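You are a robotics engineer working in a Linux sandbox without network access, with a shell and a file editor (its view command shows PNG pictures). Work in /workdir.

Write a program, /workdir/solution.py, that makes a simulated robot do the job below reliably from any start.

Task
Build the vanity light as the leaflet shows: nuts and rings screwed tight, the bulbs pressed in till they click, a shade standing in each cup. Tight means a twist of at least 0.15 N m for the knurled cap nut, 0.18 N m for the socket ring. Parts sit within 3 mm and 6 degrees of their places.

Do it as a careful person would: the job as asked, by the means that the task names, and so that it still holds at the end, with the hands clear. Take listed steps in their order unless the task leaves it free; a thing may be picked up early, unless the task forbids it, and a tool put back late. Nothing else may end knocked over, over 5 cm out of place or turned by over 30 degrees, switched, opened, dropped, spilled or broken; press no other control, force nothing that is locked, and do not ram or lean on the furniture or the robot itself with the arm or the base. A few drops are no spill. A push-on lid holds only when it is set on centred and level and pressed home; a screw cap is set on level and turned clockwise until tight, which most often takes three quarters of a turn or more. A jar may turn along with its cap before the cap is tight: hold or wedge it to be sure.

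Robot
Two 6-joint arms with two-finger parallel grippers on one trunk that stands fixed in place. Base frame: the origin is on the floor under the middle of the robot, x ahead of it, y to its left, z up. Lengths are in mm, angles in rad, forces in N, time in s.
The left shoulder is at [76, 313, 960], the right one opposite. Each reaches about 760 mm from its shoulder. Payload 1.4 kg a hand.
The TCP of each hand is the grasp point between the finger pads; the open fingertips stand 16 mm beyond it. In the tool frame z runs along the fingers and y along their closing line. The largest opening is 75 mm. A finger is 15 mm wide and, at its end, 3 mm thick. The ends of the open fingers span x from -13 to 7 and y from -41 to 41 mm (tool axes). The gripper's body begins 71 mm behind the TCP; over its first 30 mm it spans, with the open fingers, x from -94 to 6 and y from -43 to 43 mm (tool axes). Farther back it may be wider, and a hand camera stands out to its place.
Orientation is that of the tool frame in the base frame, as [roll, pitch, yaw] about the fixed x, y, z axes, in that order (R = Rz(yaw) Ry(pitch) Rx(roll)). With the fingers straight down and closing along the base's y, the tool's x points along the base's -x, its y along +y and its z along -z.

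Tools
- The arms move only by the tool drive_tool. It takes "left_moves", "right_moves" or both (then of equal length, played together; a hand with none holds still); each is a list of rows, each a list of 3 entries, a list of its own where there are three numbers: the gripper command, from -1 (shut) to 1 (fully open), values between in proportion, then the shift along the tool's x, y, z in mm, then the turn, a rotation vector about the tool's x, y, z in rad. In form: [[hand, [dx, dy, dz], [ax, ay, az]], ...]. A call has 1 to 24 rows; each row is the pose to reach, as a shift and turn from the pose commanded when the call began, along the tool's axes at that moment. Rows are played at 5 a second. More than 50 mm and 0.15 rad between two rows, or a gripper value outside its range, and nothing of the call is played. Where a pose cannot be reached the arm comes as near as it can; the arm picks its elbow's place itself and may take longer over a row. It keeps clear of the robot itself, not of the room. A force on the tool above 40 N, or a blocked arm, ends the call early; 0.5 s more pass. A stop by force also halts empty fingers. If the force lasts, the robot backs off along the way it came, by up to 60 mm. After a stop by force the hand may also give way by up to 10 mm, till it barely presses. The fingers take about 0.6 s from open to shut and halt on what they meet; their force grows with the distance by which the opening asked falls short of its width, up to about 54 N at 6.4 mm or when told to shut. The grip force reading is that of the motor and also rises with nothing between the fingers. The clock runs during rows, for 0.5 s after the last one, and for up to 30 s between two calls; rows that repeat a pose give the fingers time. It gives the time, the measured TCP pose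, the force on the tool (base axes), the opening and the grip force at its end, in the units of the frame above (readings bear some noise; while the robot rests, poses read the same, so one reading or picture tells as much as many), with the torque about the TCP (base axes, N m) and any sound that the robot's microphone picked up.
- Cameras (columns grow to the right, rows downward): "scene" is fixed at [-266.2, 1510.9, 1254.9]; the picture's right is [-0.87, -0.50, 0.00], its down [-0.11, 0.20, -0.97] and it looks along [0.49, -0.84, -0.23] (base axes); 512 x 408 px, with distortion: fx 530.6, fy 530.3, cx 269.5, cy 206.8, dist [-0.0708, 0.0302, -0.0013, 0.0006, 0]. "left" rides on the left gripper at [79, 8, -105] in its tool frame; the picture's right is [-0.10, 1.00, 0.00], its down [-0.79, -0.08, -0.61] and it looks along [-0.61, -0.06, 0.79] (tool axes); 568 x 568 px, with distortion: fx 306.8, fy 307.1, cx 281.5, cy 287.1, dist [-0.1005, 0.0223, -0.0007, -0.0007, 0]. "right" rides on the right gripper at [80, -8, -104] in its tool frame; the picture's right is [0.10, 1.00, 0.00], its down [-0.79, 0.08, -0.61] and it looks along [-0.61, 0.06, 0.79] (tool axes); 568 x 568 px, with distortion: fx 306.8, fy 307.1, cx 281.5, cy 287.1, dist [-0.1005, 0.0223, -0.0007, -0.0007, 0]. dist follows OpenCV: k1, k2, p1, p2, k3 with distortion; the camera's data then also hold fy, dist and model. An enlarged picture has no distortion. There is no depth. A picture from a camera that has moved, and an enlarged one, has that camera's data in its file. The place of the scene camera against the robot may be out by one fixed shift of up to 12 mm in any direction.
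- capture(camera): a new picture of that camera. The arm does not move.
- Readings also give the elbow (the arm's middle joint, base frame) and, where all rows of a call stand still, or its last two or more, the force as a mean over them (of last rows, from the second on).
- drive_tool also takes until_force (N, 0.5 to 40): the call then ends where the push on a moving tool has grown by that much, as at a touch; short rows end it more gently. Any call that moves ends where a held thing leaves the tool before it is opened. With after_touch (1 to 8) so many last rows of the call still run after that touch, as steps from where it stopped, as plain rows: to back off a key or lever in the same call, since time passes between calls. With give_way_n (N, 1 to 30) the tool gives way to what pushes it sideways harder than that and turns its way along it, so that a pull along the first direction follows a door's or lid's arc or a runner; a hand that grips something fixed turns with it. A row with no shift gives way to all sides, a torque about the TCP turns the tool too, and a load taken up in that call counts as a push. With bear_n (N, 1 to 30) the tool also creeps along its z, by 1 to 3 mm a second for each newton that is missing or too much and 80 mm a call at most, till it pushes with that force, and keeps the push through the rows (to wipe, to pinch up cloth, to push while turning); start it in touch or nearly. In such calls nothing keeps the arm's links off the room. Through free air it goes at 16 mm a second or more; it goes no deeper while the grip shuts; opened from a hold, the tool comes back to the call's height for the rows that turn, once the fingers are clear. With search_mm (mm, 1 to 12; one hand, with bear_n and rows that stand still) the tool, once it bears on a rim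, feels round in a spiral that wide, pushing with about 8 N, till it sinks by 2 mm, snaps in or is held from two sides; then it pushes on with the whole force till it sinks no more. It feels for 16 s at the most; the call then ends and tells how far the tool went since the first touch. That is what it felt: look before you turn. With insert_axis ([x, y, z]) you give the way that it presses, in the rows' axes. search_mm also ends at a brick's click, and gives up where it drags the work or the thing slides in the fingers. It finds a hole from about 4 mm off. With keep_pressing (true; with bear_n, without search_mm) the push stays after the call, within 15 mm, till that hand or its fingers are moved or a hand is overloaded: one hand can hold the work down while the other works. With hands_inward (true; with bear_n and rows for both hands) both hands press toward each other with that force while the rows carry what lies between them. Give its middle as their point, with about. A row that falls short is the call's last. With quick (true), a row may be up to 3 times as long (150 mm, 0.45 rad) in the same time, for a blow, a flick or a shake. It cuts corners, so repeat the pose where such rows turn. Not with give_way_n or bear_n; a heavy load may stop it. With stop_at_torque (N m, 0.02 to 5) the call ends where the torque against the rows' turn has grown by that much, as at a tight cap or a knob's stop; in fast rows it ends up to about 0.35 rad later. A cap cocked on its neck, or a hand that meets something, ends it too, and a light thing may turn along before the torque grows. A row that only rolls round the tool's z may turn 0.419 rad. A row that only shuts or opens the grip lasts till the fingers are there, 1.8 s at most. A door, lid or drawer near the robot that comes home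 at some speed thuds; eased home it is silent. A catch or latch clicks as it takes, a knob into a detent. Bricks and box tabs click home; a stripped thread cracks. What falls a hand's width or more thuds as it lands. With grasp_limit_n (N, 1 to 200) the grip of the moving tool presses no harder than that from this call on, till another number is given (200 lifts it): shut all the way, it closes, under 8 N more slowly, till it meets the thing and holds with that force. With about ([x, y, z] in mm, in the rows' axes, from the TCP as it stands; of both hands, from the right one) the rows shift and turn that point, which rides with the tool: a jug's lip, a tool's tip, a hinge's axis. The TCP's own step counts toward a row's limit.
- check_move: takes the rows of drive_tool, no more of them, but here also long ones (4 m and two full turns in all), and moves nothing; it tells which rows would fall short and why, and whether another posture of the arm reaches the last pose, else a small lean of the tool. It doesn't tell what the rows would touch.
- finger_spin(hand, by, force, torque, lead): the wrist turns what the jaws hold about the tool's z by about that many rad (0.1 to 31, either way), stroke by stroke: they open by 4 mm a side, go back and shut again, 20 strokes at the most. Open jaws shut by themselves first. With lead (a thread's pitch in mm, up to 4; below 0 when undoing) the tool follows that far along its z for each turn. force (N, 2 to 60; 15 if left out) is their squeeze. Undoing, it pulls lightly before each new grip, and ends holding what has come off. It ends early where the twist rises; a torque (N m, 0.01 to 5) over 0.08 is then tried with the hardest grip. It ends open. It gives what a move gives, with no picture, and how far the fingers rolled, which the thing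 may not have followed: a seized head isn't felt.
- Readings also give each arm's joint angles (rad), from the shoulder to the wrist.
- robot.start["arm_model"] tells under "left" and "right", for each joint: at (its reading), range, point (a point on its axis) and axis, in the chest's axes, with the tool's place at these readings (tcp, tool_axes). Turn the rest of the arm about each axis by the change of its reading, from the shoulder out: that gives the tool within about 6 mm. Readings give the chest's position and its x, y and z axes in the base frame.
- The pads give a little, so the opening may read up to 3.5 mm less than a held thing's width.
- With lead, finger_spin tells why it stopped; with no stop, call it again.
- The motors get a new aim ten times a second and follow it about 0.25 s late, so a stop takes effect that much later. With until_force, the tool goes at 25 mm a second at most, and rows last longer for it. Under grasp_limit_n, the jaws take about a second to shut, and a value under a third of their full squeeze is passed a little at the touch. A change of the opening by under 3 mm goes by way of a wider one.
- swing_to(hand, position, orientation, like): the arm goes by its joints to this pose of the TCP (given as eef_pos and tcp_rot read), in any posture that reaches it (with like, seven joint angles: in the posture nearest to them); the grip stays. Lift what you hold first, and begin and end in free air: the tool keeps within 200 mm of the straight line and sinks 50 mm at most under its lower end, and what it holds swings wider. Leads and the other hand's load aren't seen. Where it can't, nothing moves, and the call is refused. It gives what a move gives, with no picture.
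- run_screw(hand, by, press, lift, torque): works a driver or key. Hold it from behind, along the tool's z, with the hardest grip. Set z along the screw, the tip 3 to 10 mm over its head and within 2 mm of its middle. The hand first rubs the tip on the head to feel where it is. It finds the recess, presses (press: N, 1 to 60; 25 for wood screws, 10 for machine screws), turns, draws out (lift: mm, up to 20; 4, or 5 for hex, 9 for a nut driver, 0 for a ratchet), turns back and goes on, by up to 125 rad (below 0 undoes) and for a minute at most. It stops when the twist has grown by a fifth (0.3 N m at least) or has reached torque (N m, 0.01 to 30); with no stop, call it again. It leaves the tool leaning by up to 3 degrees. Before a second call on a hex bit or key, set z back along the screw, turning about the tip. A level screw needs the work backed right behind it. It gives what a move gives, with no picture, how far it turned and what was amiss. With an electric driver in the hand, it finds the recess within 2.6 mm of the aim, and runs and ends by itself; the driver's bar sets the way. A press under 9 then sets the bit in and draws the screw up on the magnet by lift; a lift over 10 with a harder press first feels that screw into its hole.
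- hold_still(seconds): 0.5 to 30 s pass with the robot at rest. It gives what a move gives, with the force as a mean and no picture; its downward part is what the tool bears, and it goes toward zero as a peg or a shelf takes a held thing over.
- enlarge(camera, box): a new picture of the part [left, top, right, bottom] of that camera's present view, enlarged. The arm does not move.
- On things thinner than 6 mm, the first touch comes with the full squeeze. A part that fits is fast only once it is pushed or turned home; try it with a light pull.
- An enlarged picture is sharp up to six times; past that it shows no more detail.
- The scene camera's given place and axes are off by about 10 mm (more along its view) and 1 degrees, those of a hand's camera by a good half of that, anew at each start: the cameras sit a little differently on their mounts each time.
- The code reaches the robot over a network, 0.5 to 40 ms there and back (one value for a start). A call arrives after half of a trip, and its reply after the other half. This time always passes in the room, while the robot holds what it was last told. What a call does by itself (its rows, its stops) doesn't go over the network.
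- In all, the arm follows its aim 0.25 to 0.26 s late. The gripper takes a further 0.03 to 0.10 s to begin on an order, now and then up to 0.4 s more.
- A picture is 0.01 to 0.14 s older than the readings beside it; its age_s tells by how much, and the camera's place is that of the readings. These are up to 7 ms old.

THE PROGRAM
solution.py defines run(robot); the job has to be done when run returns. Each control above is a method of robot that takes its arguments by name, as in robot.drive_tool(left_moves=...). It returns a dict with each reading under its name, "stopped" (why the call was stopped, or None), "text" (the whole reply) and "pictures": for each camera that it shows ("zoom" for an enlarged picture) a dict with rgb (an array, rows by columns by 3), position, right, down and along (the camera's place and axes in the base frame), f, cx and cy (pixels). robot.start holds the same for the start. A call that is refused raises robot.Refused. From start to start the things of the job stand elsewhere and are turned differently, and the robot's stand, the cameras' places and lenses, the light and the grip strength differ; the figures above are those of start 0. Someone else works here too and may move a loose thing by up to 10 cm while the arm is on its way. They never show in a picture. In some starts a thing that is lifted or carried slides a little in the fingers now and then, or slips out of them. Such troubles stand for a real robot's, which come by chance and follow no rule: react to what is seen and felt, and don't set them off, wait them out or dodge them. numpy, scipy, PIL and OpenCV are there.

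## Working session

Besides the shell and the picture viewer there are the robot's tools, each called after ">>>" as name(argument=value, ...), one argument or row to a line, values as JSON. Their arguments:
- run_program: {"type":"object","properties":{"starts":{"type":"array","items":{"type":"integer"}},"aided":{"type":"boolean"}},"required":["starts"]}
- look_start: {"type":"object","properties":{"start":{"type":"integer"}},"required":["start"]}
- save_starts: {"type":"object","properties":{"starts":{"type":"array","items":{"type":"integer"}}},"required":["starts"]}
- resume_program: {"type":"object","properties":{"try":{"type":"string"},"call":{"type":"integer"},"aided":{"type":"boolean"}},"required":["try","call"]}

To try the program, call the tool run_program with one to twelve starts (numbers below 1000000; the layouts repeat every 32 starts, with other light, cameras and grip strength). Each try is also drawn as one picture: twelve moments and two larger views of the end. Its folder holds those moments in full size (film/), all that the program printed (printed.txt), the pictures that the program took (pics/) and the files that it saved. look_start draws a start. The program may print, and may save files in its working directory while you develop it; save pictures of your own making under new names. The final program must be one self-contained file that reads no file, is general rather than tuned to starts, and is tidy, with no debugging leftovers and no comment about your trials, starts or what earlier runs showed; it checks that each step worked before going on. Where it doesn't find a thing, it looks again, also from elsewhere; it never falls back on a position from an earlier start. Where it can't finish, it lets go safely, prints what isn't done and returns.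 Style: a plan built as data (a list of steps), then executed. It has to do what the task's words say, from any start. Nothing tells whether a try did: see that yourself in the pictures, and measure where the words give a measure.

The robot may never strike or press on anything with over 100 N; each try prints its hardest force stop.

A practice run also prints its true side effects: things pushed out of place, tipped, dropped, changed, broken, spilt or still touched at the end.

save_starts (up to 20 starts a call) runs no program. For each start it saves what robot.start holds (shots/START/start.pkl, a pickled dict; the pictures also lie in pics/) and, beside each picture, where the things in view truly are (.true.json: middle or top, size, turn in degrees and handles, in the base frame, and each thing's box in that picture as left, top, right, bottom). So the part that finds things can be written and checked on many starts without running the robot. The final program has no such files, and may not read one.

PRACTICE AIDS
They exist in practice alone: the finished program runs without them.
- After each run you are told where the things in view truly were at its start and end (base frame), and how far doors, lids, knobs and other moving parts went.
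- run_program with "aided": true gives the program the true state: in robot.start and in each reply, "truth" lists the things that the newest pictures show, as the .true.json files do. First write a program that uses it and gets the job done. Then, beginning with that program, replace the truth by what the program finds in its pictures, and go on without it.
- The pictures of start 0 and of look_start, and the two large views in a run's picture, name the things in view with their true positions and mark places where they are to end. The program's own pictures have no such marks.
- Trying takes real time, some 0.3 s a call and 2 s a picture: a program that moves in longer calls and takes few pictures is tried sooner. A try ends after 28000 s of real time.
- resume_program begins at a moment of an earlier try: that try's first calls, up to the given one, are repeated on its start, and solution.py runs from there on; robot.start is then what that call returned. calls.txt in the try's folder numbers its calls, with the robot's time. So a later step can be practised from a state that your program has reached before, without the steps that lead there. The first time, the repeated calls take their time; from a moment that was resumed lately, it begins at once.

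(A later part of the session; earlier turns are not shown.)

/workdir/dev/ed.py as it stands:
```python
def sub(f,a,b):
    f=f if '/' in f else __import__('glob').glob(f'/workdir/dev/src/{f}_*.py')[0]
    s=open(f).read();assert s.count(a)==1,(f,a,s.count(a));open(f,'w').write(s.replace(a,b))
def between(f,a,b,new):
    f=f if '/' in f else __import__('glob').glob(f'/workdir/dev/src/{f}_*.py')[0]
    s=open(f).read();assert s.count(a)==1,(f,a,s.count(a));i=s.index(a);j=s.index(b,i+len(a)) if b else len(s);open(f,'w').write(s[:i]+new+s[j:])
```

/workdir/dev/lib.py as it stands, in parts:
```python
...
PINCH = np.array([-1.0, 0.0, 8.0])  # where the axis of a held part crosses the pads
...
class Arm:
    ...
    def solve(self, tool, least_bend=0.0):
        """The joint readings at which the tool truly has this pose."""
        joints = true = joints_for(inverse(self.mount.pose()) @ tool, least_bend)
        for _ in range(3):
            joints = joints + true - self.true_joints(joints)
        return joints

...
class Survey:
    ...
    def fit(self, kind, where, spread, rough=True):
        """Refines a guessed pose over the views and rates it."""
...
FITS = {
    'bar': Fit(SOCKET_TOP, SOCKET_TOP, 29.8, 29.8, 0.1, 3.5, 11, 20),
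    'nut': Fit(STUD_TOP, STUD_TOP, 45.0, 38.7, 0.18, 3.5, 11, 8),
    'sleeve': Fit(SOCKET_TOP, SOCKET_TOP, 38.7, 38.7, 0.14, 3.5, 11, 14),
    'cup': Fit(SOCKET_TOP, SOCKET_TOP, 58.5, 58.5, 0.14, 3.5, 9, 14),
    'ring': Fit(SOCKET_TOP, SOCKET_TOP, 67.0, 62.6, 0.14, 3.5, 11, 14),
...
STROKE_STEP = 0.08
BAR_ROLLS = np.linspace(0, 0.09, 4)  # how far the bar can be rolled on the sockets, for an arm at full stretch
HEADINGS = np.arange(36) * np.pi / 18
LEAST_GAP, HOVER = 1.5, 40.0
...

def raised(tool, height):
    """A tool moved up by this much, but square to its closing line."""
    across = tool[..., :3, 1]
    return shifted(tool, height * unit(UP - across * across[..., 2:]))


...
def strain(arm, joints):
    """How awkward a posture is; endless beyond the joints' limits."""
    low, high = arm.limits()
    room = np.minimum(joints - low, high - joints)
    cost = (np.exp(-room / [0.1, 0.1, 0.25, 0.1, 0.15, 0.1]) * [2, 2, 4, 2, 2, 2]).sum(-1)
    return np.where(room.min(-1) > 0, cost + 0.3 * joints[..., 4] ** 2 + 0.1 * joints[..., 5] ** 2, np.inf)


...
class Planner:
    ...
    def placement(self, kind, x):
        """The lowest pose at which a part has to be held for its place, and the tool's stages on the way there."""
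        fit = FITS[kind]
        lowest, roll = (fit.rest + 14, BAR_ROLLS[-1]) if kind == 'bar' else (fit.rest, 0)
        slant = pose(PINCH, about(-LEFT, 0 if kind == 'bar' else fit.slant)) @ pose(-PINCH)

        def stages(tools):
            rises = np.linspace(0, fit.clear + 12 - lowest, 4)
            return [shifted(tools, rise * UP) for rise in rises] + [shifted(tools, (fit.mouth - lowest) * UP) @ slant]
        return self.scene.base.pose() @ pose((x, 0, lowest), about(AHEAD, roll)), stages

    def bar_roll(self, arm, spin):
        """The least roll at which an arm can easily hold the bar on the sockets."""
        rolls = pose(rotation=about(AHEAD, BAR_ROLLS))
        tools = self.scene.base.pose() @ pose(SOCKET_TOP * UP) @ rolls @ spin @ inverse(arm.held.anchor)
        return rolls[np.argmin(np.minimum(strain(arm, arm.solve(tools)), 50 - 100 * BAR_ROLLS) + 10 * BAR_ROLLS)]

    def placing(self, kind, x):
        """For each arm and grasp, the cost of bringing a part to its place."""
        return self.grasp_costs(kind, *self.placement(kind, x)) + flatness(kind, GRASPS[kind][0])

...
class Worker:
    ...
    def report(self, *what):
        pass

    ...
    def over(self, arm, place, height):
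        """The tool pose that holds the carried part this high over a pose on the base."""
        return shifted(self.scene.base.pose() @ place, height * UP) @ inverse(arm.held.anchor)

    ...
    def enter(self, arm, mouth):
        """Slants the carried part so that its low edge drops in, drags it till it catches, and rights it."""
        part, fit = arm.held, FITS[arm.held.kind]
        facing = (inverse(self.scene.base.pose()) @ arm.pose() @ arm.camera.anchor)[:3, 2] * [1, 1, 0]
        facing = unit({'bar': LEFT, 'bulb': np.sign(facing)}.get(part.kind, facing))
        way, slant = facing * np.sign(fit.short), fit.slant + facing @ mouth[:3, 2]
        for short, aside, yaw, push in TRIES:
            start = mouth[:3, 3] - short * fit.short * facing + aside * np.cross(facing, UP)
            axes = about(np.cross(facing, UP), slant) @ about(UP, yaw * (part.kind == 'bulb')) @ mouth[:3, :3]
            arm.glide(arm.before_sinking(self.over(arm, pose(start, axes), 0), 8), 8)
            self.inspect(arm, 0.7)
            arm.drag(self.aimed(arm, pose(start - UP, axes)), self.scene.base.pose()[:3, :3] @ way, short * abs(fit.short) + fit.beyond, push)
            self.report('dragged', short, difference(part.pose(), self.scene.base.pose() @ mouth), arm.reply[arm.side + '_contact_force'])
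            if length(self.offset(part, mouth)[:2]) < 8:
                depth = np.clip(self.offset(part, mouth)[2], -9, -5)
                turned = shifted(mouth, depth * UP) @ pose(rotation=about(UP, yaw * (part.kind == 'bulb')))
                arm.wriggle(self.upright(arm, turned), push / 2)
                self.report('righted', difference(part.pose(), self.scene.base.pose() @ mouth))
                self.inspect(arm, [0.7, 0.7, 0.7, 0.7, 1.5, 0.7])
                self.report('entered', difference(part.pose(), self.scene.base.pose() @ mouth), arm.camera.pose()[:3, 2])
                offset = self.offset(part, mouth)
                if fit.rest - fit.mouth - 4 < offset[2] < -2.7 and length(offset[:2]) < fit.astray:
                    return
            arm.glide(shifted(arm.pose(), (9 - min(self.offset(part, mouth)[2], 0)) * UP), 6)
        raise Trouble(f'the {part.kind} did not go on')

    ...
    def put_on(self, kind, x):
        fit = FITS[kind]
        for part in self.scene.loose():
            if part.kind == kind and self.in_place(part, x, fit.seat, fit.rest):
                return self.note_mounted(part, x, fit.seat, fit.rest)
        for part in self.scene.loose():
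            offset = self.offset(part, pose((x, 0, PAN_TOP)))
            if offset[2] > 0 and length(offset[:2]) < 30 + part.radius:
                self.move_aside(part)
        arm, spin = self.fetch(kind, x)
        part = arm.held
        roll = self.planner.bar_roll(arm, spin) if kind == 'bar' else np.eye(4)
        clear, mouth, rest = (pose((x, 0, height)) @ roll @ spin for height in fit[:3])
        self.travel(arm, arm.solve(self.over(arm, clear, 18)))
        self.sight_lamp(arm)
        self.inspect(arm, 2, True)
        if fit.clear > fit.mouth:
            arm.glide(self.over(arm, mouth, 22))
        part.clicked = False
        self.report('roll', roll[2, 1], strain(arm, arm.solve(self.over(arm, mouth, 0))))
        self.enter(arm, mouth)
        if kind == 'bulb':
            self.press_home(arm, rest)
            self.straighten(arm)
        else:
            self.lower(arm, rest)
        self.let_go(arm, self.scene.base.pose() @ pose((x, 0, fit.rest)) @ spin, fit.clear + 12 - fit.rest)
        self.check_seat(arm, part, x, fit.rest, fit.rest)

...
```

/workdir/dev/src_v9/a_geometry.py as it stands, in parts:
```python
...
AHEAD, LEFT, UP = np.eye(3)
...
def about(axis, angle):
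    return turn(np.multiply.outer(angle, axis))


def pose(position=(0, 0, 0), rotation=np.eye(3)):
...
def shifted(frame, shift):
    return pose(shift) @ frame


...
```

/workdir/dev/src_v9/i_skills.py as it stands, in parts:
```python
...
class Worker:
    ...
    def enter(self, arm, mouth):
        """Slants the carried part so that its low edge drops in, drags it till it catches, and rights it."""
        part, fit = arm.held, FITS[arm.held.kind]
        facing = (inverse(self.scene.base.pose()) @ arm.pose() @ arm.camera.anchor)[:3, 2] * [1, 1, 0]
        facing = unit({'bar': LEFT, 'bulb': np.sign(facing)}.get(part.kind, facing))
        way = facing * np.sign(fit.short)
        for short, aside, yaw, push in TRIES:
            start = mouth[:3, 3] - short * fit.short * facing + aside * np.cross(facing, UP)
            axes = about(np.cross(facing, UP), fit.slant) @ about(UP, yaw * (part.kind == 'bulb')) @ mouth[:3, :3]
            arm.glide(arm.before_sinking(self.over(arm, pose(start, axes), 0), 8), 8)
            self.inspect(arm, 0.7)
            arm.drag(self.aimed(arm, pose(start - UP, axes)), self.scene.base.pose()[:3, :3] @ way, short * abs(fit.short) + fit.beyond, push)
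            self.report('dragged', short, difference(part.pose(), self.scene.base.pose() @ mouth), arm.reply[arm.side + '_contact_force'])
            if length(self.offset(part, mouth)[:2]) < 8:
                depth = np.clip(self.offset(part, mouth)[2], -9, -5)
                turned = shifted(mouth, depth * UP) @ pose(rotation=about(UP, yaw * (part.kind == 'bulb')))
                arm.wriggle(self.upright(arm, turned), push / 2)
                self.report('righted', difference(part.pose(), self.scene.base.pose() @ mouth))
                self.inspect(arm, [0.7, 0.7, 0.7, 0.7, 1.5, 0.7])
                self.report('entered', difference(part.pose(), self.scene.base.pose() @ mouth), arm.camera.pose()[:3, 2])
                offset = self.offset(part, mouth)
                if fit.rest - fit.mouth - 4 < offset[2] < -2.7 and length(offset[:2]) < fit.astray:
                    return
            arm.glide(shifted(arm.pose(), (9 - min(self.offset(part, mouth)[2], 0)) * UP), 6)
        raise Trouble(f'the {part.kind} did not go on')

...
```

```bash
cd /workdir/dev; cat > _e.py <<'EOF'
from ed import *
sub('h',"BAR_ROLLS = np.linspace(0, 0.09, 4)  # how far the bar can be rolled on the sockets, for an arm at full stretch\n","BAR_ROLL = 0.095\n")
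sub('h',"29.8, 29.8, 0.1, 3.5, 11, 20)","29.8, 29.8, 0.0, 3.5, 11, 20)")
between('h',"        fit = FITS[kind]\n        lowest, roll =","    def placing(",'''        fit = FITS[kind]
        lowest = fit.rest + (14 if kind == 'bar' else 0)
        slant = pose(PINCH, about(-LEFT, fit.slant)) @ pose(-PINCH)

        def stages(tools):
            rises = np.linspace(0, fit.clear + 12 - lowest, 4)
            return [shifted(tools, rise * UP) for rise in rises] + [shifted(tools, (fit.mouth - lowest) * UP) @ slant]
        return self.scene.base.pose() @ held_at(kind, x, lowest), stages

''')
sub('h','''def raised(tool, height):''','''def held_at(kind, x, height):
    """The pose on the base of a part on its way down; the bar stays as slanted as its holes allow, which saves reach."""
    return pose((x, 0, height), about(AHEAD, BAR_ROLL * (kind == 'bar')))


def raised(tool, height):''')
sub('i',"""        roll = self.planner.bar_roll(arm, spin) if kind == 'bar' else np.eye(4)
        clear, mouth, rest = (pose((x, 0, height)) @ roll @ spin for height in fit[:3])
""","""        clear, mouth, rest = (held_at(kind, x, height) @ spin for height in fit[:3])
""")
sub('i',"""        way, slant = facing * np.sign(fit.short), fit.slant + facing @ mouth[:3, 2]
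""","""        way = facing * np.sign(fit.short)
""")
sub('i',"about(np.cross(facing, UP), slant)","about(np.cross(facing, UP), fit.slant)")
sub('i',"""        self.report('roll', roll[2, 1], strain(arm, arm.solve(self.over(arm, mouth, 0))))
""","")
EOF
python3 _e.py; python3 build.py; cat tidy.py; cat src/a_geometry.py src/c_vision.py
```

```text
import re,glob
src=''.join(open(f).read() for f in sorted(glob.glob('/workdir/dev/src/*.py')))
src=src.replace("    def report(self, *what):\n        pass\n\n","")
src=''.join(l for l in src.splitlines(True) if 'self.report(' not in l)
open('/workdir/solution.py','w').write(src)
compile(src,'s','exec');print(len(src.splitlines()),'lines; long:',sum(len(l)>130 for l in src.splitlines()))
"""Builds the three-lamp vanity light.

The hand cameras find the parts by the outlines of their known shapes. One
Kalman filter holds the poses of all things together with the errors of both
arms, so every picture also calibrates the robot. The job itself is the list
PLAN at the end. Lengths are in mm, angles in rad, forces in N.
"""
from collections import Counter, namedtuple
from contextlib import suppress
from itertools import permutations, product

import cv2
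import numpy as np
from scipy.spatial import ConvexHull
from scipy.spatial.distance import cdist
from scipy.spatial.transform import Rotation

cv2.setNumThreads(1)

TABLE_HEIGHT = 740.0
AHEAD, LEFT, UP = np.eye(3)


class Trouble(Exception):
    """A step did not go as planned; it may work when tried again."""


class Slip(Trouble):
    """What the fingers held has moved in them or left them."""


# --------------------------------------------------------------------------
# Poses and twists
# --------------------------------------------------------------------------

def turn(vector):
    """Rotation matrices of rotation vectors."""
    vector = np.array(vector, float)
    matrices = Rotation.from_rotvec(vector.reshape(-1, 3)).as_matrix()
    return matrices.reshape(vector.shape[:-1] + (3, 3))


def about(axis, angle):
    return turn(np.multiply.outer(angle, axis))


def pose(position=(0, 0, 0), rotation=np.eye(3)):
    count = np.broadcast_shapes(np.shape(position)[:-1], np.shape(rotation)[:-2])
    result = np.zeros(count + (4, 4))
    result[..., :3, :3] = rotation
    result[..., :3, 3] = position
    result[..., 3, 3] = 1
    return result


def inverse(frame):
    rotation = np.swapaxes(frame[..., :3, :3], -1, -2)
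    return pose(-(rotation @ frame[..., :3, 3:])[..., 0], rotation)


def carry(frame, points):
    """Points of a frame (or of a stack of frames) in its parent's axes."""
    moved = points @ np.swapaxes(frame[..., :3, :3], -1, -2)
    return moved + (frame[:3, 3] if frame.ndim == 2 else frame[..., None, :3, 3])


def shifted(frame, shift):
    return pose(shift) @ frame


def twisted(twist):
    """The pose reached by a shift and a rotation vector."""
    return pose(twist[..., :3], turn(twist[..., 3:]))


def twist_of(frame):
    return np.r_[frame[:3, 3], Rotation.from_matrix(frame[:3, :3]).as_rotvec()]


def difference(wanted, actual):
    """The shift and the rotation vector, in the parent's axes, from one pose to another."""
    return twist_of(pose(wanted[:3, 3] - actual[:3, 3], wanted[:3, :3] @ actual[:3, :3].T))


def adjoint(frame):
    """Maps twists in a frame's axes to twists in its parent's axes."""
    rotation = frame[:3, :3]
    result = np.zeros((6, 6))
    result[:3, :3] = result[3:, 3:] = rotation
    result[:3, 3:] = np.cross(frame[:3, 3], rotation.T).T
    return result


def length(vectors):
    return np.sqrt(np.einsum('...i,...i', vectors, vectors))


def unit(vectors):
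    return vectors / (length(vectors)[..., None] + 1e-12)


def tool_axes(heading, tilt, lean=0.0):
    """Fingers down, tilted outward along the heading, then leant to a side."""
    return about(UP, heading) @ about(AHEAD, lean) @ about(-LEFT, tilt) @ np.diag([-1.0, 1.0, -1.0])


# --------------------------------------------------------------------------
# Arm geometry. Joints: base yaw, shoulder, elbow, wrist pitch, swing, roll.
# --------------------------------------------------------------------------

SHOULDER_OUT, UPPER_ARM, FOREARM, WRIST_DROP = 20.0, 264.0, np.array([245.0, 0.0, 60.0]), 74.0
WRIST_TO_TCP = np.array([44.0, 0.0, 166.3])
STRAIGHT_ELBOW = -np.arctan2(FOREARM[0], FOREARM[2])
JOINT_LOW = np.array([-1.9, -1.45, STRAIGHT_ELBOW, -3.04, -1.47, -2.0])
JOINT_HIGH = np.array([1.9, 1.95, 1.35, -0.1, 1.47, 2.0])
DOWNWARD = np.diag([-1.0, 1.0, -1.0])


def chain(joints):
    """Tool pose and each joint's point and axis, seen from the arm's mount."""
    q = np.moveaxis(np.asarray(joints), -1, 0)
    plane = about(UP, q[0])
    upper, fore, wrist = plane @ about(LEFT, np.cumsum(q[1:4], 0))
    swung = wrist @ about(AHEAD, q[4])
    axes = swung @ about(UP, q[5]) @ DOWNWARD
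    shoulder = plane[..., 0] * SHOULDER_OUT
    elbow = shoulder + upper[..., 2] * UPPER_ARM
    knuckle = elbow + fore @ FOREARM
    centre = knuckle - wrist[..., 2] * WRIST_DROP
    points = np.stack([0 * shoulder, shoulder, elbow, knuckle, centre, centre], -2)
    hinges = np.stack([plane[..., 2]] + [plane[..., 1]] * 3 + [wrist[..., 0], swung[..., 2]], -2)
    return pose(centre + axes @ WRIST_TO_TCP, axes), points, hinges


def joint_twists(joints):
    """The tool's twist for a unit turn of each joint, seen from the mount."""
    _, points, hinges = chain(joints)
    return np.vstack([np.cross(points, hinges).T, hinges.T])


def joints_for(tool, least_bend=0.0):
    """Joints for tool poses seen from the mount; the tool falls short where the elbow would have to be straighter."""
    axes = tool[..., :3, :3]
    centre = tool[..., :3, 3] - axes @ WRIST_TO_TCP
    yaw = np.arctan2(centre[..., 1], centre[..., 0])
    wrist = about(UP, -yaw) @ axes @ DOWNWARD
    pitch = np.arctan2(wrist[..., 0, 2], wrist[..., 2, 2])
    swing = -np.arcsin(np.clip(wrist[..., 1, 2], -1, 1))
    roll = np.arctan2(wrist[..., 1, 0], wrist[..., 1, 1])
    out = length(centre[..., :2]) - SHOULDER_OUT + WRIST_DROP * np.sin(pitch)
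    up = centre[..., 2] + WRIST_DROP * np.cos(pitch)
    fore = length(FOREARM)
    bend = np.arccos(np.clip((out ** 2 + up ** 2 - UPPER_ARM ** 2 - fore ** 2) / (2 * UPPER_ARM * fore), -1, np.cos(least_bend)))
    shoulder = np.arctan2(out, up) - np.arctan2(fore * np.sin(bend), UPPER_ARM + fore * np.cos(bend))
    elbow = bend + STRAIGHT_ELBOW
    return np.stack([yaw, shoulder, elbow, pitch - shoulder - elbow, swing, roll], -1)


def gravity_torques(joints):
    """The torques (N m) that the arm's own weight puts on its joints."""
    tool, points, hinges = chain(joints)
    hand = tool[..., :3, 3] + tool[..., :3, :3] @ [-35.0, 0.0, -110.0]
    links = [(1, 1.2, points[..., 1:3, :].mean(-2)), (2, 1.0, points[..., 2:4, :].mean(-2)),
             (3, 0.4, points[..., 3:5, :].mean(-2)), (5, 1.0, hand)]
    torques = 0
    for last_joint, mass, centre in links:
        moments = np.cross(centre[..., None, :] - points, -0.00981 * mass * UP)
        torques = torques + (moments * hinges).sum(-1) * (np.arange(6) <= last_joint)
    return torques


# --------------------------------------------------------------------------
# Pictures: fitting a known shape to the edges in one view
# --------------------------------------------------------------------------

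Outline = namedtuple('Outline', 'points pixels normals motion')
Sighting = namedtuple('Sighting', 'pose information gradient quality count')


class View:
    """A picture of an arm's camera."""

    def __init__(self, picture, arm):
        self.arm = arm
        self.rgb = np.asarray(picture['rgb'], np.uint8)
        self.size = np.array(self.rgb.shape[1::-1])
        self.focal = np.array([picture['f'], picture.get('fy', picture['f'])])
        self.centre = np.array([picture['cx'], picture['cy']])
        self.distortion = np.array(picture.get('dist', np.zeros(5)), float)
        self.fields = {}

    def project(self, points):
        """Pixels of points given in the camera's axes."""
        depth = np.maximum(points[..., 2], 1)
        x, y = points[..., 0] / depth, points[..., 1] / depth
        k1, k2, p1, p2, _ = self.distortion
        square = np.minimum(x * x + y * y, 3)
        gain = 1 + square * (k1 + k2 * square)
        bent = [x * gain + 2 * p1 * x * y + p2 * (square + 2 * x * x),
                y * gain + 2 * p2 * x * y + p1 * (square + 2 * y * y)]
        return np.stack(bent, -1) * self.focal + self.centre

    def contains(self, points, margin=5):
        pixels = self.project(points)
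        return (points[..., 2] > 25) & ((pixels > margin) & (pixels < self.size - 1 - margin)).all(-1)

    def indices(self, pixels):
        column, row = np.moveaxis(np.clip(pixels + 0.5, 0, self.size - 1).astype(int), -1, 0)
        return row, column

    def colours(self, points):
        return self.rgb[self.indices(self.project(points))]

    def yellow(self, points):
        """How much more green than blue the picture has at these points."""
        colours = np.log(self.colours(points) + 10.0)
        return colours[..., 1] - colours[..., 2]

    def field(self, blur):
        """Edge direction at each pixel as a double angle; clear edges have length 127."""
        level = max(0, round(2 * np.log2(blur)))
        if level not in self.fields:
            blur = 2 ** (level / 2)
            image = cv2.GaussianBlur(self.rgb.astype(np.float32), (0, 0), blur) * np.float32(blur / 8)
            across, down = cv2.Sobel(image, -1, 1, 0), cv2.Sobel(image, -1, 0, 1)
            xx, xy, yy = (np.einsum('ijk,ijk->ij', a, b) for a, b in ((across, across), (across, down), (down, down)))
            self.fields[level] = (np.dstack([xx - yy, 2 * xy]) * (127 / (xx + yy + 50))[..., None]).astype(np.int8)
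        return self.fields[level]

    def agreement(self, pixels, normals, blur):
        """From -1 to 1: how well the picture's edges run across these normals."""
        found = self.field(blur)[self.indices(pixels)]
        x, y = normals[..., 0], normals[..., 1]
        return (found[..., 0] * (x * x - y * y) + found[..., 1] * (2 * x * y)) / 127

    def nearest_edges(self, outline, reach):
        """Offset along each normal to the likeliest edge, and that edge's contrast."""
        steps = np.arange(-reach - 2.5, reach + 2.51, 0.5)
        normals = outline.normals[:, None]
        probes = outline.pixels[:, None] + steps[:, None] * normals
        profile = np.mean([cv2.remap(self.rgb, np.float32(probes + side * normals[..., ::-1] * [-1, 1]), None,
                                     cv2.INTER_LINEAR, borderMode=cv2.BORDER_REPLICATE)
                           for side in (-1.5, -0.5, 0.5, 1.5)], 0)
        profile = cv2.GaussianBlur(profile, (7, 1), 1.4)[:, 3:-3]
        slope = length(profile[:, 2:] - profile[:, :-2])
        middle, steps = slope[:, 1:-1], steps[5:-5]
        peaks = (middle >= slope[:, :-2]) & (middle > slope[:, 2:])
        merit = peaks * middle / (middle + 15) * np.exp(-0.5 * (steps / (0.6 * reach)) ** 2)
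        rows, best = np.arange(len(merit)), merit.argmax(1)
        before, peak, after = (slope[rows, best + i] for i in range(3))
        offsets = steps[best] + 0.25 * (before - after) / np.minimum(before - 2 * peak + after, -1e-6)
        found = merit[rows, best] > 0
        return np.where(found, offsets, 0), peak * found

    def outline(self, shape, seen, blockers):
        """The visible edges of a shape whose pose in the camera's axes is `seen`.

        `motion` tells how far each edge moves along its normal for a twist of the shape.
        """
        eye = inverse(seen)[:3, 3]
        points, tangents = shape.edges(eye)
        shown = self.contains(carry(seen, points))
        points, tangents = points[shown], tangents[shown]
        shown = ~shape.hides(points, eye)
        for other, from_camera in blockers:
            shown &= ~other.hides(carry(from_camera @ seen, points), from_camera[:3, 3])
        points, tangents = points[shown], tangents[shown]
        pixels = self.project(carry(seen, points))
        slopes = np.stack([self.project(carry(seen, points + 0.01 * axis)) - pixels for axis in np.eye(3)], -1) / 0.01
        normals = unit(np.einsum('nij,nj->ni', slopes, tangents))[:, ::-1] * [-1, 1]
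        shift = np.einsum('ni,nij->nj', normals, slopes)
        return Outline(points, pixels, normals, np.c_[shift, np.cross(points, shift)])


FEWEST_EDGES = 16


def search_coarsely(view, shape, seen, spread, blockers, budget):
    """Tries ever finer grids of poses within three times the spread's columns."""
    while True:
        outline = view.outline(shape, seen, blockers)
        if len(outline.points) < FEWEST_EDGES:
            return seen
        spread = spread @ np.linalg.svd(outline.motion @ spread, full_matrices=False)[2].T
        sizes = np.percentile(np.abs(outline.motion @ spread), 92, axis=0) + 1e-9
        if sizes.max() < 1:
            return seen
        step = 2.0
        while np.prod(2 * np.round(3 * sizes / step) + 1) > budget:
            step *= 1.15
        counts = np.round(3 * sizes / step)
        grid = np.stack(np.meshgrid(*[np.arange(-n, n + 1) for n in counts]), -1).reshape(-1, 6) * step / sizes
        grid = grid[length(grid) < 3.6]
        few = slice(None, None, len(outline.points) // 130 + 1)
        trials = seen @ twisted(grid @ spread.T)
        merit = np.concatenate([
            view.agreement(view.project(carry(some, outline.points[few])), outline.normals[few], step / 2).mean(1)
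            for some in np.array_split(trials, len(trials) // 1000 + 1)])
        seen = trials[np.argmax(merit - 0.006 * length(grid) ** 2)]
        spread = spread * np.minimum(0.7, 0.33 * step / sizes)


def track(view, shape, expected, covariance, blockers, budget=5000):
    """The pose near the expected one that fits the picture best; None if too little shows."""
    covariance = covariance + 1e-10 * np.eye(6)
    seen = search_coarsely(view, shape, expected, np.linalg.cholesky(covariance), blockers, budget)
    for reach in (4, 3, 3, 2, 2):
        outline = view.outline(shape, seen, blockers)
        count = len(outline.points)
        if count < FEWEST_EDGES:
            return None
        offsets, contrast = view.nearest_edges(outline, reach)
        noise = 0.3 + 0.06 * np.median(length(outline.motion[:, :3]))
        trust = contrast / (contrast + 12) / noise ** 2 / np.sqrt(count)
        pull = twist_of(inverse(seen) @ expected)
        step = np.zeros(6)
        for _ in range(4):
            weights = trust / (1 + ((offsets - outline.motion @ step) / (noise + reach / 8)) ** 2)
            information = outline.motion.T @ (outline.motion * weights[:, None])
            gradient = outline.motion.T @ (weights * offsets)
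            step = np.linalg.solve(np.eye(6) + covariance @ information, covariance @ gradient + pull)
        seen = seen @ twisted(step)
    missed = offsets - outline.motion @ step
    on_edge = view.agreement(outline.pixels + offsets[:, None] * outline.normals, outline.normals, 1)
    quality = np.mean(on_edge * (np.abs(missed) < 0.5 + 2 * noise) * (contrast > 0))
    return Sighting(seen, information, gradient - information @ step, quality, count)
```

```bash
cd /workdir/dev; ls; wc -l src/*.py; cat build.py; cat tidy.py; cat xfull.py; ls ../runs | tail -12; df -h /workdir | tail -1
```

```text
_e.py
build.py
c1.pkl
c1.py
c2.py
c3.py
c3_14.pkl
c3_2.pkl
c3_9.pkl
c4.py
ed.py
f1.py
f2.py
f3.py
g1.pkl
g1.py
g2.py
g3.pkl
g3.py
gfit.py
harness.py
k1.py
k2.py
k3.py
kin.py
kin0.py
lg
lib.py
mont.py
off.py
ov.py
p1.py
p10.py
p11.py
p12.py
p13.py
p14.py
p15.py
p16.py
p17.py
p18.py
p19.py
p2.py
p20.py
p3.py
p4.py
p5.py
p6.py
p7.py
p8.py
p9.py
q1.py
q10.py
q2.py
q3.py
q4.py
q5.py
q6.py
q7.py
q8.pkl
q8.py
q9.py
r1.pkl
r1.py
r2.py
r3.py
r4.py
r5.py
r6.py
r7.py
s1.py
s2.py
s3.py
s4.py
sm
src
src_v1
src_v2
src_v3
src_v4
src_v5
src_v6
src_v7
src_v8
src_v9
st1.py
st2.py
t1.py
t2.py
t3.py
t4.py
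t5.py
tidy.py
tile.py
tmp
tr
u.py
v1.py
v2.py
v3.py
v4.py
v5.py
v6.py
vis0.py
x1.py
x10.py
x11.py
x12.py
x13.py
x14.py
x15.py
x16.py
x17.py
x18.py
x19.py
x2.py
x3.py
x4.py
x5.py
x6.py
x7.py
x8.py
x9.py
x_survey.py
xfull.py
   169 src/a_geometry.py
   255 src/b_shapes.py
   157 src/c_vision.py
    98 src/d_belief.py
   317 src/e_arm.py
   135 src/f_scene.py
   291 src/g_survey.py
   335 src/h_planning.py
   498 src/i_skills.py
    90 src/j_plan.py
  2345 total
import sys,glob
src=''.join(open(f).read() for f in sorted(glob.glob('/workdir/dev/src/*.py')))
open('/workdir/dev/lib.py','w').write(src)
if len(sys.argv)>1:
    extra=''.join('\n\n'+open(f).read() for f in sys.argv[1:] if f!='-')
    open('/workdir/solution.py','w').write(src+extra)
import re,glob
src=''.join(open(f).read() for f in sorted(glob.glob('/workdir/dev/src/*.py')))
src=src.replace("    def report(self, *what):\n        pass\n\n","")
src=''.join(l for l in src.splitlines(True) if 'self.report(' not in l)
open('/workdir/solution.py','w').write(src)
compile(src,'s','exec');print(len(src.splitlines()),'lines; long:',sum(len(l)>130 for l in src.splitlines()))

def peek(w,arm,tag):
    arm.close_up(arm.held.middle(),100);say('  PEEK',tag,truly(w))
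wrap(Worker,'straighten',lambda r,m,w,arm:peek(w,arm,'after'))
_rep=Worker.report
def _r(s,*a):
    if a[0]=='tighten':
        arm=min(s.scene.arms,key=lambda x:abs(x.pose()[1,3]));arm.picture()
        ts=[t for t in DEV.get('truth',[]) if t['name'].endswith(('nut','ring'))]
        t=min(ts,key=lambda t:length(np.subtract(t['centre'],arm.pose()[:3,3]))) if ts else None
        if t and length(np.subtract(t['centre'],arm.pose()[:3,3]))<30: a=a+('yaw',t['yaw'],'hand',np.degrees(np.arctan2(arm.pose()[1,1],arm.pose()[0,1])))
    _rep(s,*a)
Worker.report=_r
@guarded
def run(robot):
    w,_=begin(robot)
    w.take_stock()
    ok=steps(w,range(len(PLAN)))
    for arm in w.scene.arms: w.stand_clear(arm)
    print('END',ok,DEV['t'],'cpu %.0f'%time.process_time())
043_start96
044_start97
045_start110
045_start128
045_start131
045_start134
045_start135
045_start137
045_start141
045_start142
045_start174
045_start96
/dev/vda        252G   15G   67G  19% /
```

```bash
cd /workdir/dev; python3 build.py harness.py xfull.py; python3 -c "compile(open('/workdir/solution.py').read(),'s','exec')"; cat src/j_plan.py; cat sm; cat lg; cat tr
```

```text
    # Getting out of trouble

    def rise(self, arm):
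        height = TABLE_HEIGHT + 150 + (arm.held.radius if arm.held else 0)
        if arm.pose()[2, 3] < height:
            arm.go([self.planner.drawn_back(arm, arm.joints, z, 0)[0] for z in np.linspace(arm.pose()[2, 3], height, 6)], 14)

    def lifts(self, arm):
        """Whether the part in a hand is still there and comes up with it."""
        width = BAR_THICKNESS if arm.held.kind == 'bar' else width_of(arm.held.kind, inverse(arm.held.anchor))
        with suppress(Trouble):
            if arm.opening > width - 5:
                self.rise(arm)
                return True
        return False

    def withdraw(self, arm):
        """Frees a hand and parks it; what it holds is set down on the table, or left where it sticks."""
        if arm.held and not self.lifts(arm):
            part, arm.held = arm.held, None
            part.put(part.pose(), on_table(1), self.scene.base)
        if arm.held:
            self.set_down(arm)
        elif arm.grip < arm.opening - 1:
            arm.release(arm.opening + 12)
        self.rise(arm)
        self.park(arm)

    def stand_clear(self, arm):
        """Frees a hand for good; a part that cannot be taken away is left where it is."""
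        for _ in range(3):
            try:
                return self.withdraw(arm)
            except self.troubles as trouble:
                print(f'stand clear: {trouble}')
        arm.release(FULL_OPENING)

    def carry_out(self, step):
        """Does one step; after trouble it frees the hands, looks round and tries again, if possible in another way."""
        for arm in self.scene.arms:
            arm.mishaps = arm.mishaps[:0]
        for attempt in range(ATTEMPTS):
            try:
                if attempt:
                    for arm in sorted(self.scene.arms, key=lambda arm: abs(arm.pose()[1, 3])):
                        self.withdraw(arm)
                if attempt or not self.fixtures:
                    self.take_stock(step.kind)
                step.action(self, step.kind, step.place)
                return True
            except self.troubles as trouble:
                print(f'{describe(step)}: {trouble}')
                for arm in self.scene.arms:
                    arm.mishaps = np.vstack([arm.mishaps, arm.joints])
        return False


# --------------------------------------------------------------------------
# The job, in the leaflet's order. A place is measured along the base from its middle.
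# --------------------------------------------------------------------------

Step = namedtuple('Step', 'action kind place')

LAMPS = (0.0, -110.0, 110.0)
ATTEMPTS = 5
PLAN = [
    Step(Worker.make_room, None, None),
    Step(Worker.put_on, 'bar', 0.0),
    *(Step(action, 'nut', x) for x in STUDS for action in (Worker.put_on, Worker.screw_tight)),
    *(Step(Worker.put_on, 'sleeve', x) for x in LAMPS),
    *(Step(Worker.put_on, 'cup', x) for x in LAMPS),
    *(Step(action, 'ring', x) for x in LAMPS for action in (Worker.put_on, Worker.screw_tight)),
    *(Step(Worker.put_on, 'bulb', x) for x in LAMPS),
    *(Step(Worker.put_on, 'shade', x) for x in LAMPS),
]


def describe(step):
    return step.action.__name__.replace('_', ' ') + (f' the {step.kind} at {step.place:+.0f} mm' if step.kind else '')


def run(robot):
    worker = Worker(robot, list(dict.fromkeys((step.kind, step.place) for step in PLAN if step.kind)))
    steps = list(PLAN)
    while steps and worker.carry_out(steps[0]):
        steps.pop(0)
    for arm in worker.scene.arms:
        worker.stand_clear(arm)
    print('Not done: ' + '; '.join(map(describe, steps)) if steps else 'The lamp is built.')
#!/bin/bash
# usage: sm run : short summary of every start
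for d in /workdir/runs/$(printf %03d $1)_start*; do echo "== $(basename $d)"; grep -E "PRINT|Error|FALLEN|FOUND|TRUTH \[.+\]|missing \[.+\]|REFUSED|blocked|force on|out of reach|thud|crack" $d/log.txt | sed 's/\[ */[/g; s/  */ /g' | cut -c1-${W:-150}; awk '/dragged/{d++} / enter /{e++} END{print " enters",e,"drags",d}' $d/log.txt; done
#!/bin/bash
# usage: lg run start from to [grep -v pattern]
awk -v a=${3:-0} -v b=${4:-99999} '($1+0>=a && $1+0<=b && $1 ~ /^[0-9]+$/) || /Error|Trouble/' /workdir/runs/$(printf %03d $1)_start$2/log.txt | grep -v "None [a-z]* joints allow a turn[^|]*$" | grep -Ev "${5:-XXXX}" | sed 's/\[ */[/g; s/  */ /g; s/\. / /g; s/\.\]/]/g; s/, / /g' | cut -c1-${W:-260}
#!/bin/bash
# usage: tr run start pattern before : lines before each matching PRINT
grep -av "None [a-z]* joints allow a turn[^|]*$" /workdir/runs/$(printf %03d $1)_start$2/log.txt | grep -av "TROUBLE in" | grep -a -m${5:-9} -B${4:-6} "PRINT.*$3" | sed 's/\[ */[/g; s/  */ /g; s/\. / /g; s/\.\]/]/g; s/, / /g' | cut -c1-${W:-170}
```

```bash
cd /workdir/dev; cat harness.py
```

```text
# ---------------- development harness ----------------
import pickle,io,os,time,traceback,json
np.set_printoptions(precision=2,suppress=True,linewidth=200,sign=' ')
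DEV=dict(calls=0,t=0,pics=0,robot=None,overlays=True)
def say(*a):
    with open('log.txt','a') as f: print('%4d %6.1f'%(DEV['calls'],DEV['t']),*[('%.2f'%x if isinstance(x,float) else '' if isinstance(x,Thing) else x) for x in a],file=f)
def tw(v): return np.r_[v[:3],np.degrees(v[3:])]
class Proxy:
    def __init__(s,r): s.start=r.start;s.Refused=r.Refused
    def __reduce__(s): return (get_proxy,())
    def __getattr__(s,name):
        def call(**k):
            try: r=getattr(DEV['robot'],name)(**k)
            except s.Refused as e: say('REFUSED',name,str(e)[:300]);raise
            finally: DEV['calls']+=1
            DEV['t']=r.get('t',DEV['t']);DEV['last']=r
            if r.get('truth'): DEV['truth']=r['truth']
            extra=[l for l in r.get('text','').split('\n') if l and not l.startswith(('t:','left_','right_','chest','left joints','right joints')) and name not in('capture','enlarge')]
            if extra or r.get('stopped'): say('  TEXT',name,r.get('stopped'),' | '.join(extra)[:400])
            return r
        return call
def get_proxy(): return DEV['proxy']
def overlay(s,view,things,cam=None):
    cam=view.arm.camera.pose();hands=s.hands(cam);im=view.rgb.copy()
    for t in things:
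        o=view.outline(t.shape,inverse(cam)@t.pose(),s.blockers(cam,t.middle(),t.radius,t)+hands)
        for p in o.pixels: cv2.circle(im,tuple(np.int32(p*16)),16,(0,255,0) if t.kind!='base' else (0,120,255),-1,cv2.LINE_AA,4)
    return im
def wrap(cls,name,after=None,before=None):
    if not hasattr(cls,name): return
    f=getattr(cls,name);static=isinstance(cls.__dict__.get(name),staticmethod)
    def g(*a,**k):
        m=before(*a,**k) if before else None
        try: r=f(*a,**k)
        except Trouble as e:
            if not getattr(e,'told',0): say('TROUBLE in',name,e);e.told=1
            raise
        if after: after(r,m,*a,**k)
        return r
    setattr(cls,name,staticmethod(g) if static else g)
def _obs(r,m,s,view,things,*a,**k):
    say('  see',view.arm.side[0],'wide' if view.distortion.any() else 'zoom',' '.join('%s%.2f'%(t.kind[:3],q) for t,q in r.items()))
    if DEV['overlays']:
        os.makedirs('ov',exist_ok=True);cv2.imwrite('ov/%04d.jpg'%DEV['calls'],overlay(s,view,things)[...,::-1],[1,88])
wrap(Scene,'observe',_obs)
def _fol(r,m,arm,path,*a,**k):
    T=arm.pose();W=arm.pose(np.array(path[-1]))
    say('  mv',arm.side[0],len(path),'at',T[:3,3].round(0),'asked',((path[-1]-m)*1e3).round(0),'err',((arm.joints-path[-1])*1e3).round(0),(T-W)[:3,3].round(1),'lag',((arm.aim-arm.joints)*1e3).round(0),'F',arm.reply[arm.side+'_contact_force'],'w',arm.opening)
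wrap(Arm,"follow",_fol,lambda arm,*a,**k:arm.joints.copy())
wrap(Arm,'set_grip',lambda r,m,arm,*a,**k:say('  grip',arm.side[0],a,arm.opening,arm.reply[arm.side+'_finger_force']))
def brief(x):
    if isinstance(x,Arm): return x.side
    if isinstance(x,Thing): return '%s(%d,%d,%d)'%(x.kind,*x.pose()[:3,3])
    if isinstance(x,(int,float,str)): return str(x)[:12]
    if hasattr(x,'kind'): return x.kind
    return ''
for _n in ('take_stock','find_base','pick','set_down','enter','lower','let_go','withdraw','tighten','check_around','fetch','check_seat','press_home','make_room','move_aside','straighten','get_at','look_closely'):
    wrap(Worker,_n,None,lambda *a,_n=_n,**k:say(_n,' '.join(brief(x) for x in a[1:])))
wrap(Worker,'take_stock',lambda r,m,w,*a:say('scene',[brief(t) for t in w.scene.things]))
_print=print
def print(*a,**k):
    if not k: say('PRINT',*a)
    _print(*a,**k)
def truly(w,part=None):
    part=part or next((a.held for a in w.scene.arms if a.held),None)
    ts=[t for t in DEV.get('truth',[]) if part and t['name'].endswith(part.kind)]
    if not ts: return ''
    b=w.scene.base.pose()[:3,3];tb=np.array([np.round((b[0]-40)/50)*50+40,np.round((b[1]-20)/50)*50+20,740])
    t=min(ts,key=lambda t:length(np.subtract(t['centre'],part.middle())))
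    return 'TRUE %s foot %d tilt %d yaw %d BEL %s'%((t['centre']-tb)[:2],t['foot_top_z'][0]-740,t['tilt'],t['yaw'],(part.middle()-b).round(1)[:2])+' %.1f'%(part.pose()[2,3]-b[2])
Worker.report=lambda s,*a:say('  >>',*[tw(x) if isinstance(x,np.ndarray) and x.shape==(6,) else x for x in a],truly(s) if a[0] in('entered','lowered','home') else truly(s,a[-1]) if isinstance(a[-1],Thing) else '')
Arm.report=lambda s,*a:say('    >',*a)
class Loader(pickle.Unpickler):
    def find_class(s,module,name):
        if module=='DEVMAIN': return globals()[name]
        return super().find_class(module,name)
import sys,types
_m=sys.modules['DEVMAIN']=types.ModuleType('DEVMAIN')
for _k,_v in list(globals().items()):
    if (isinstance(_v,type) and _v.__module__==Worker.__module__) or _k=='get_proxy': _v.__module__='DEVMAIN';setattr(_m,_k,_v)
class Saver(pickle.Pickler):
    def persistent_id(s,o): return 'REFUSED' if o is getattr(DEV['robot'],'Refused',0) else next((k for k,v in SHAPES.items() if v is o),None) if isinstance(o,Shape) else None
Loader.persistent_load=lambda s,k:getattr(DEV['robot'],'Refused',KeyError) if k=='REFUSED' else SHAPES[k]
def checkpoint(w,tag,**extra):
    os.makedirs('cp',exist_ok=True);Saver(open('cp/%d.pkl'%DEV['calls'],'wb')).dump((DEV['calls'],w,extra));say('CHECKPOINT',tag,'cpu %.0f'%time.process_time())
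def begin(robot,resume=None):
    DEV['robot']=robot;DEV['proxy']=Proxy(robot)
    if resume:
        DEV['calls'],w,extra=Loader(open(resume,'rb')).load();return w,extra
    return Worker(DEV['proxy'],list(dict.fromkeys((s.kind,s.place) for s in PLAN if s.kind))),{}
def guarded(f):
    def run(robot):
        try: f(robot)
        except Exception: say(traceback.format_exc());_print(traceback.format_exc()[-300:])
    return run
def steps(w,todo):
    for i in todo:
        say('STEP',i,describe(PLAN[i]));checkpoint(w,'step %d'%i,step=i)
        if not w.carry_out(PLAN[i]): return False
    checkpoint(w,'end');return True
def _spin0(s,view,b): return (b.pose(),inverse(view.arm.camera.pose())@b.pose())
def _spin1(r,m,s,view,b):
    ts=[t for t in DEV.get('truth',[]) if t['name'].endswith('bulb')]
    yaw=lambda T:np.degrees(np.arctan2(T[1,0],T[0,0]))
    t=min(ts,key=lambda t:length(np.subtract(t['centre'],b.middle()))) if ts else None
    if t is None or length(np.subtract(t['centre'],b.middle()))>25: return say('  SPIN',yaw(m[0]),yaw(b.pose()))
    err=lambda T:(yaw(T)-t['yaw']+90)%180-90
    say('  SPIN','held' if view.arm.held else 'free','before %.0f after %.0f'%(err(m[0]),err(b.pose())))
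    os.makedirs('spin',exist_ok=True)
    pickle.dump(dict(pic=dict(rgb=view.rgb,f=view.focal[0],cx=view.centre[0],cy=view.centre[1]),seen=m[1],err=err(m[0]),held=bool(view.arm.held),opening=view.arm.opening,hand=inverse(view.arm.pose())@view.arm.camera.pose()),open('spin/%d.pkl'%DEV['calls'],'wb'))
wrap(Scene,'find_spin',_spin1,_spin0)
def _ff(sv,kind):
    os.makedirs('sv',exist_ok=True);[x.view.fields.clear() for x in sv.snapshots];Saver(open('sv/%d.pkl'%DEV['calls'],'wb')).dump((sv.scene,[tuple(x) for x in sv.snapshots],kind));say('FALLEN?',kind if isinstance(kind,str) else ('suspect',kind.kind,'%.2f'%kind.quality,carry(kind.where,BOUNDS[kind.kind][0]).round(0),kind.where[:3,2]))
wrap(Survey,'suspects',None,_ff)
wrap(Survey,'find_bar',lambda r,m,sv:say('BAR',[('%.2f'%f.quality,f.where[:3,3].round(0),f.where[:3,2]) for f in sorted(r,key=lambda f:-f.quality)[:1]]),lambda sv:_ff(sv,'bar') if DEV['calls']>45 else 0)
wrap(Survey,'find_near',lambda r,m,sv,s:[say('FOUND','%.2f'%f.quality,carry(f.where,BOUNDS[f.kind][0]).round(0),f.where[:3,2],sv.has_room(f.kind,f.where),len(sv.snapshots)) for f in sorted(r,key=lambda f:-f.quality)[:2]],_ff)
Arm.mishaps=np.zeros((0,6));Worker.troubles=(Trouble,)
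```

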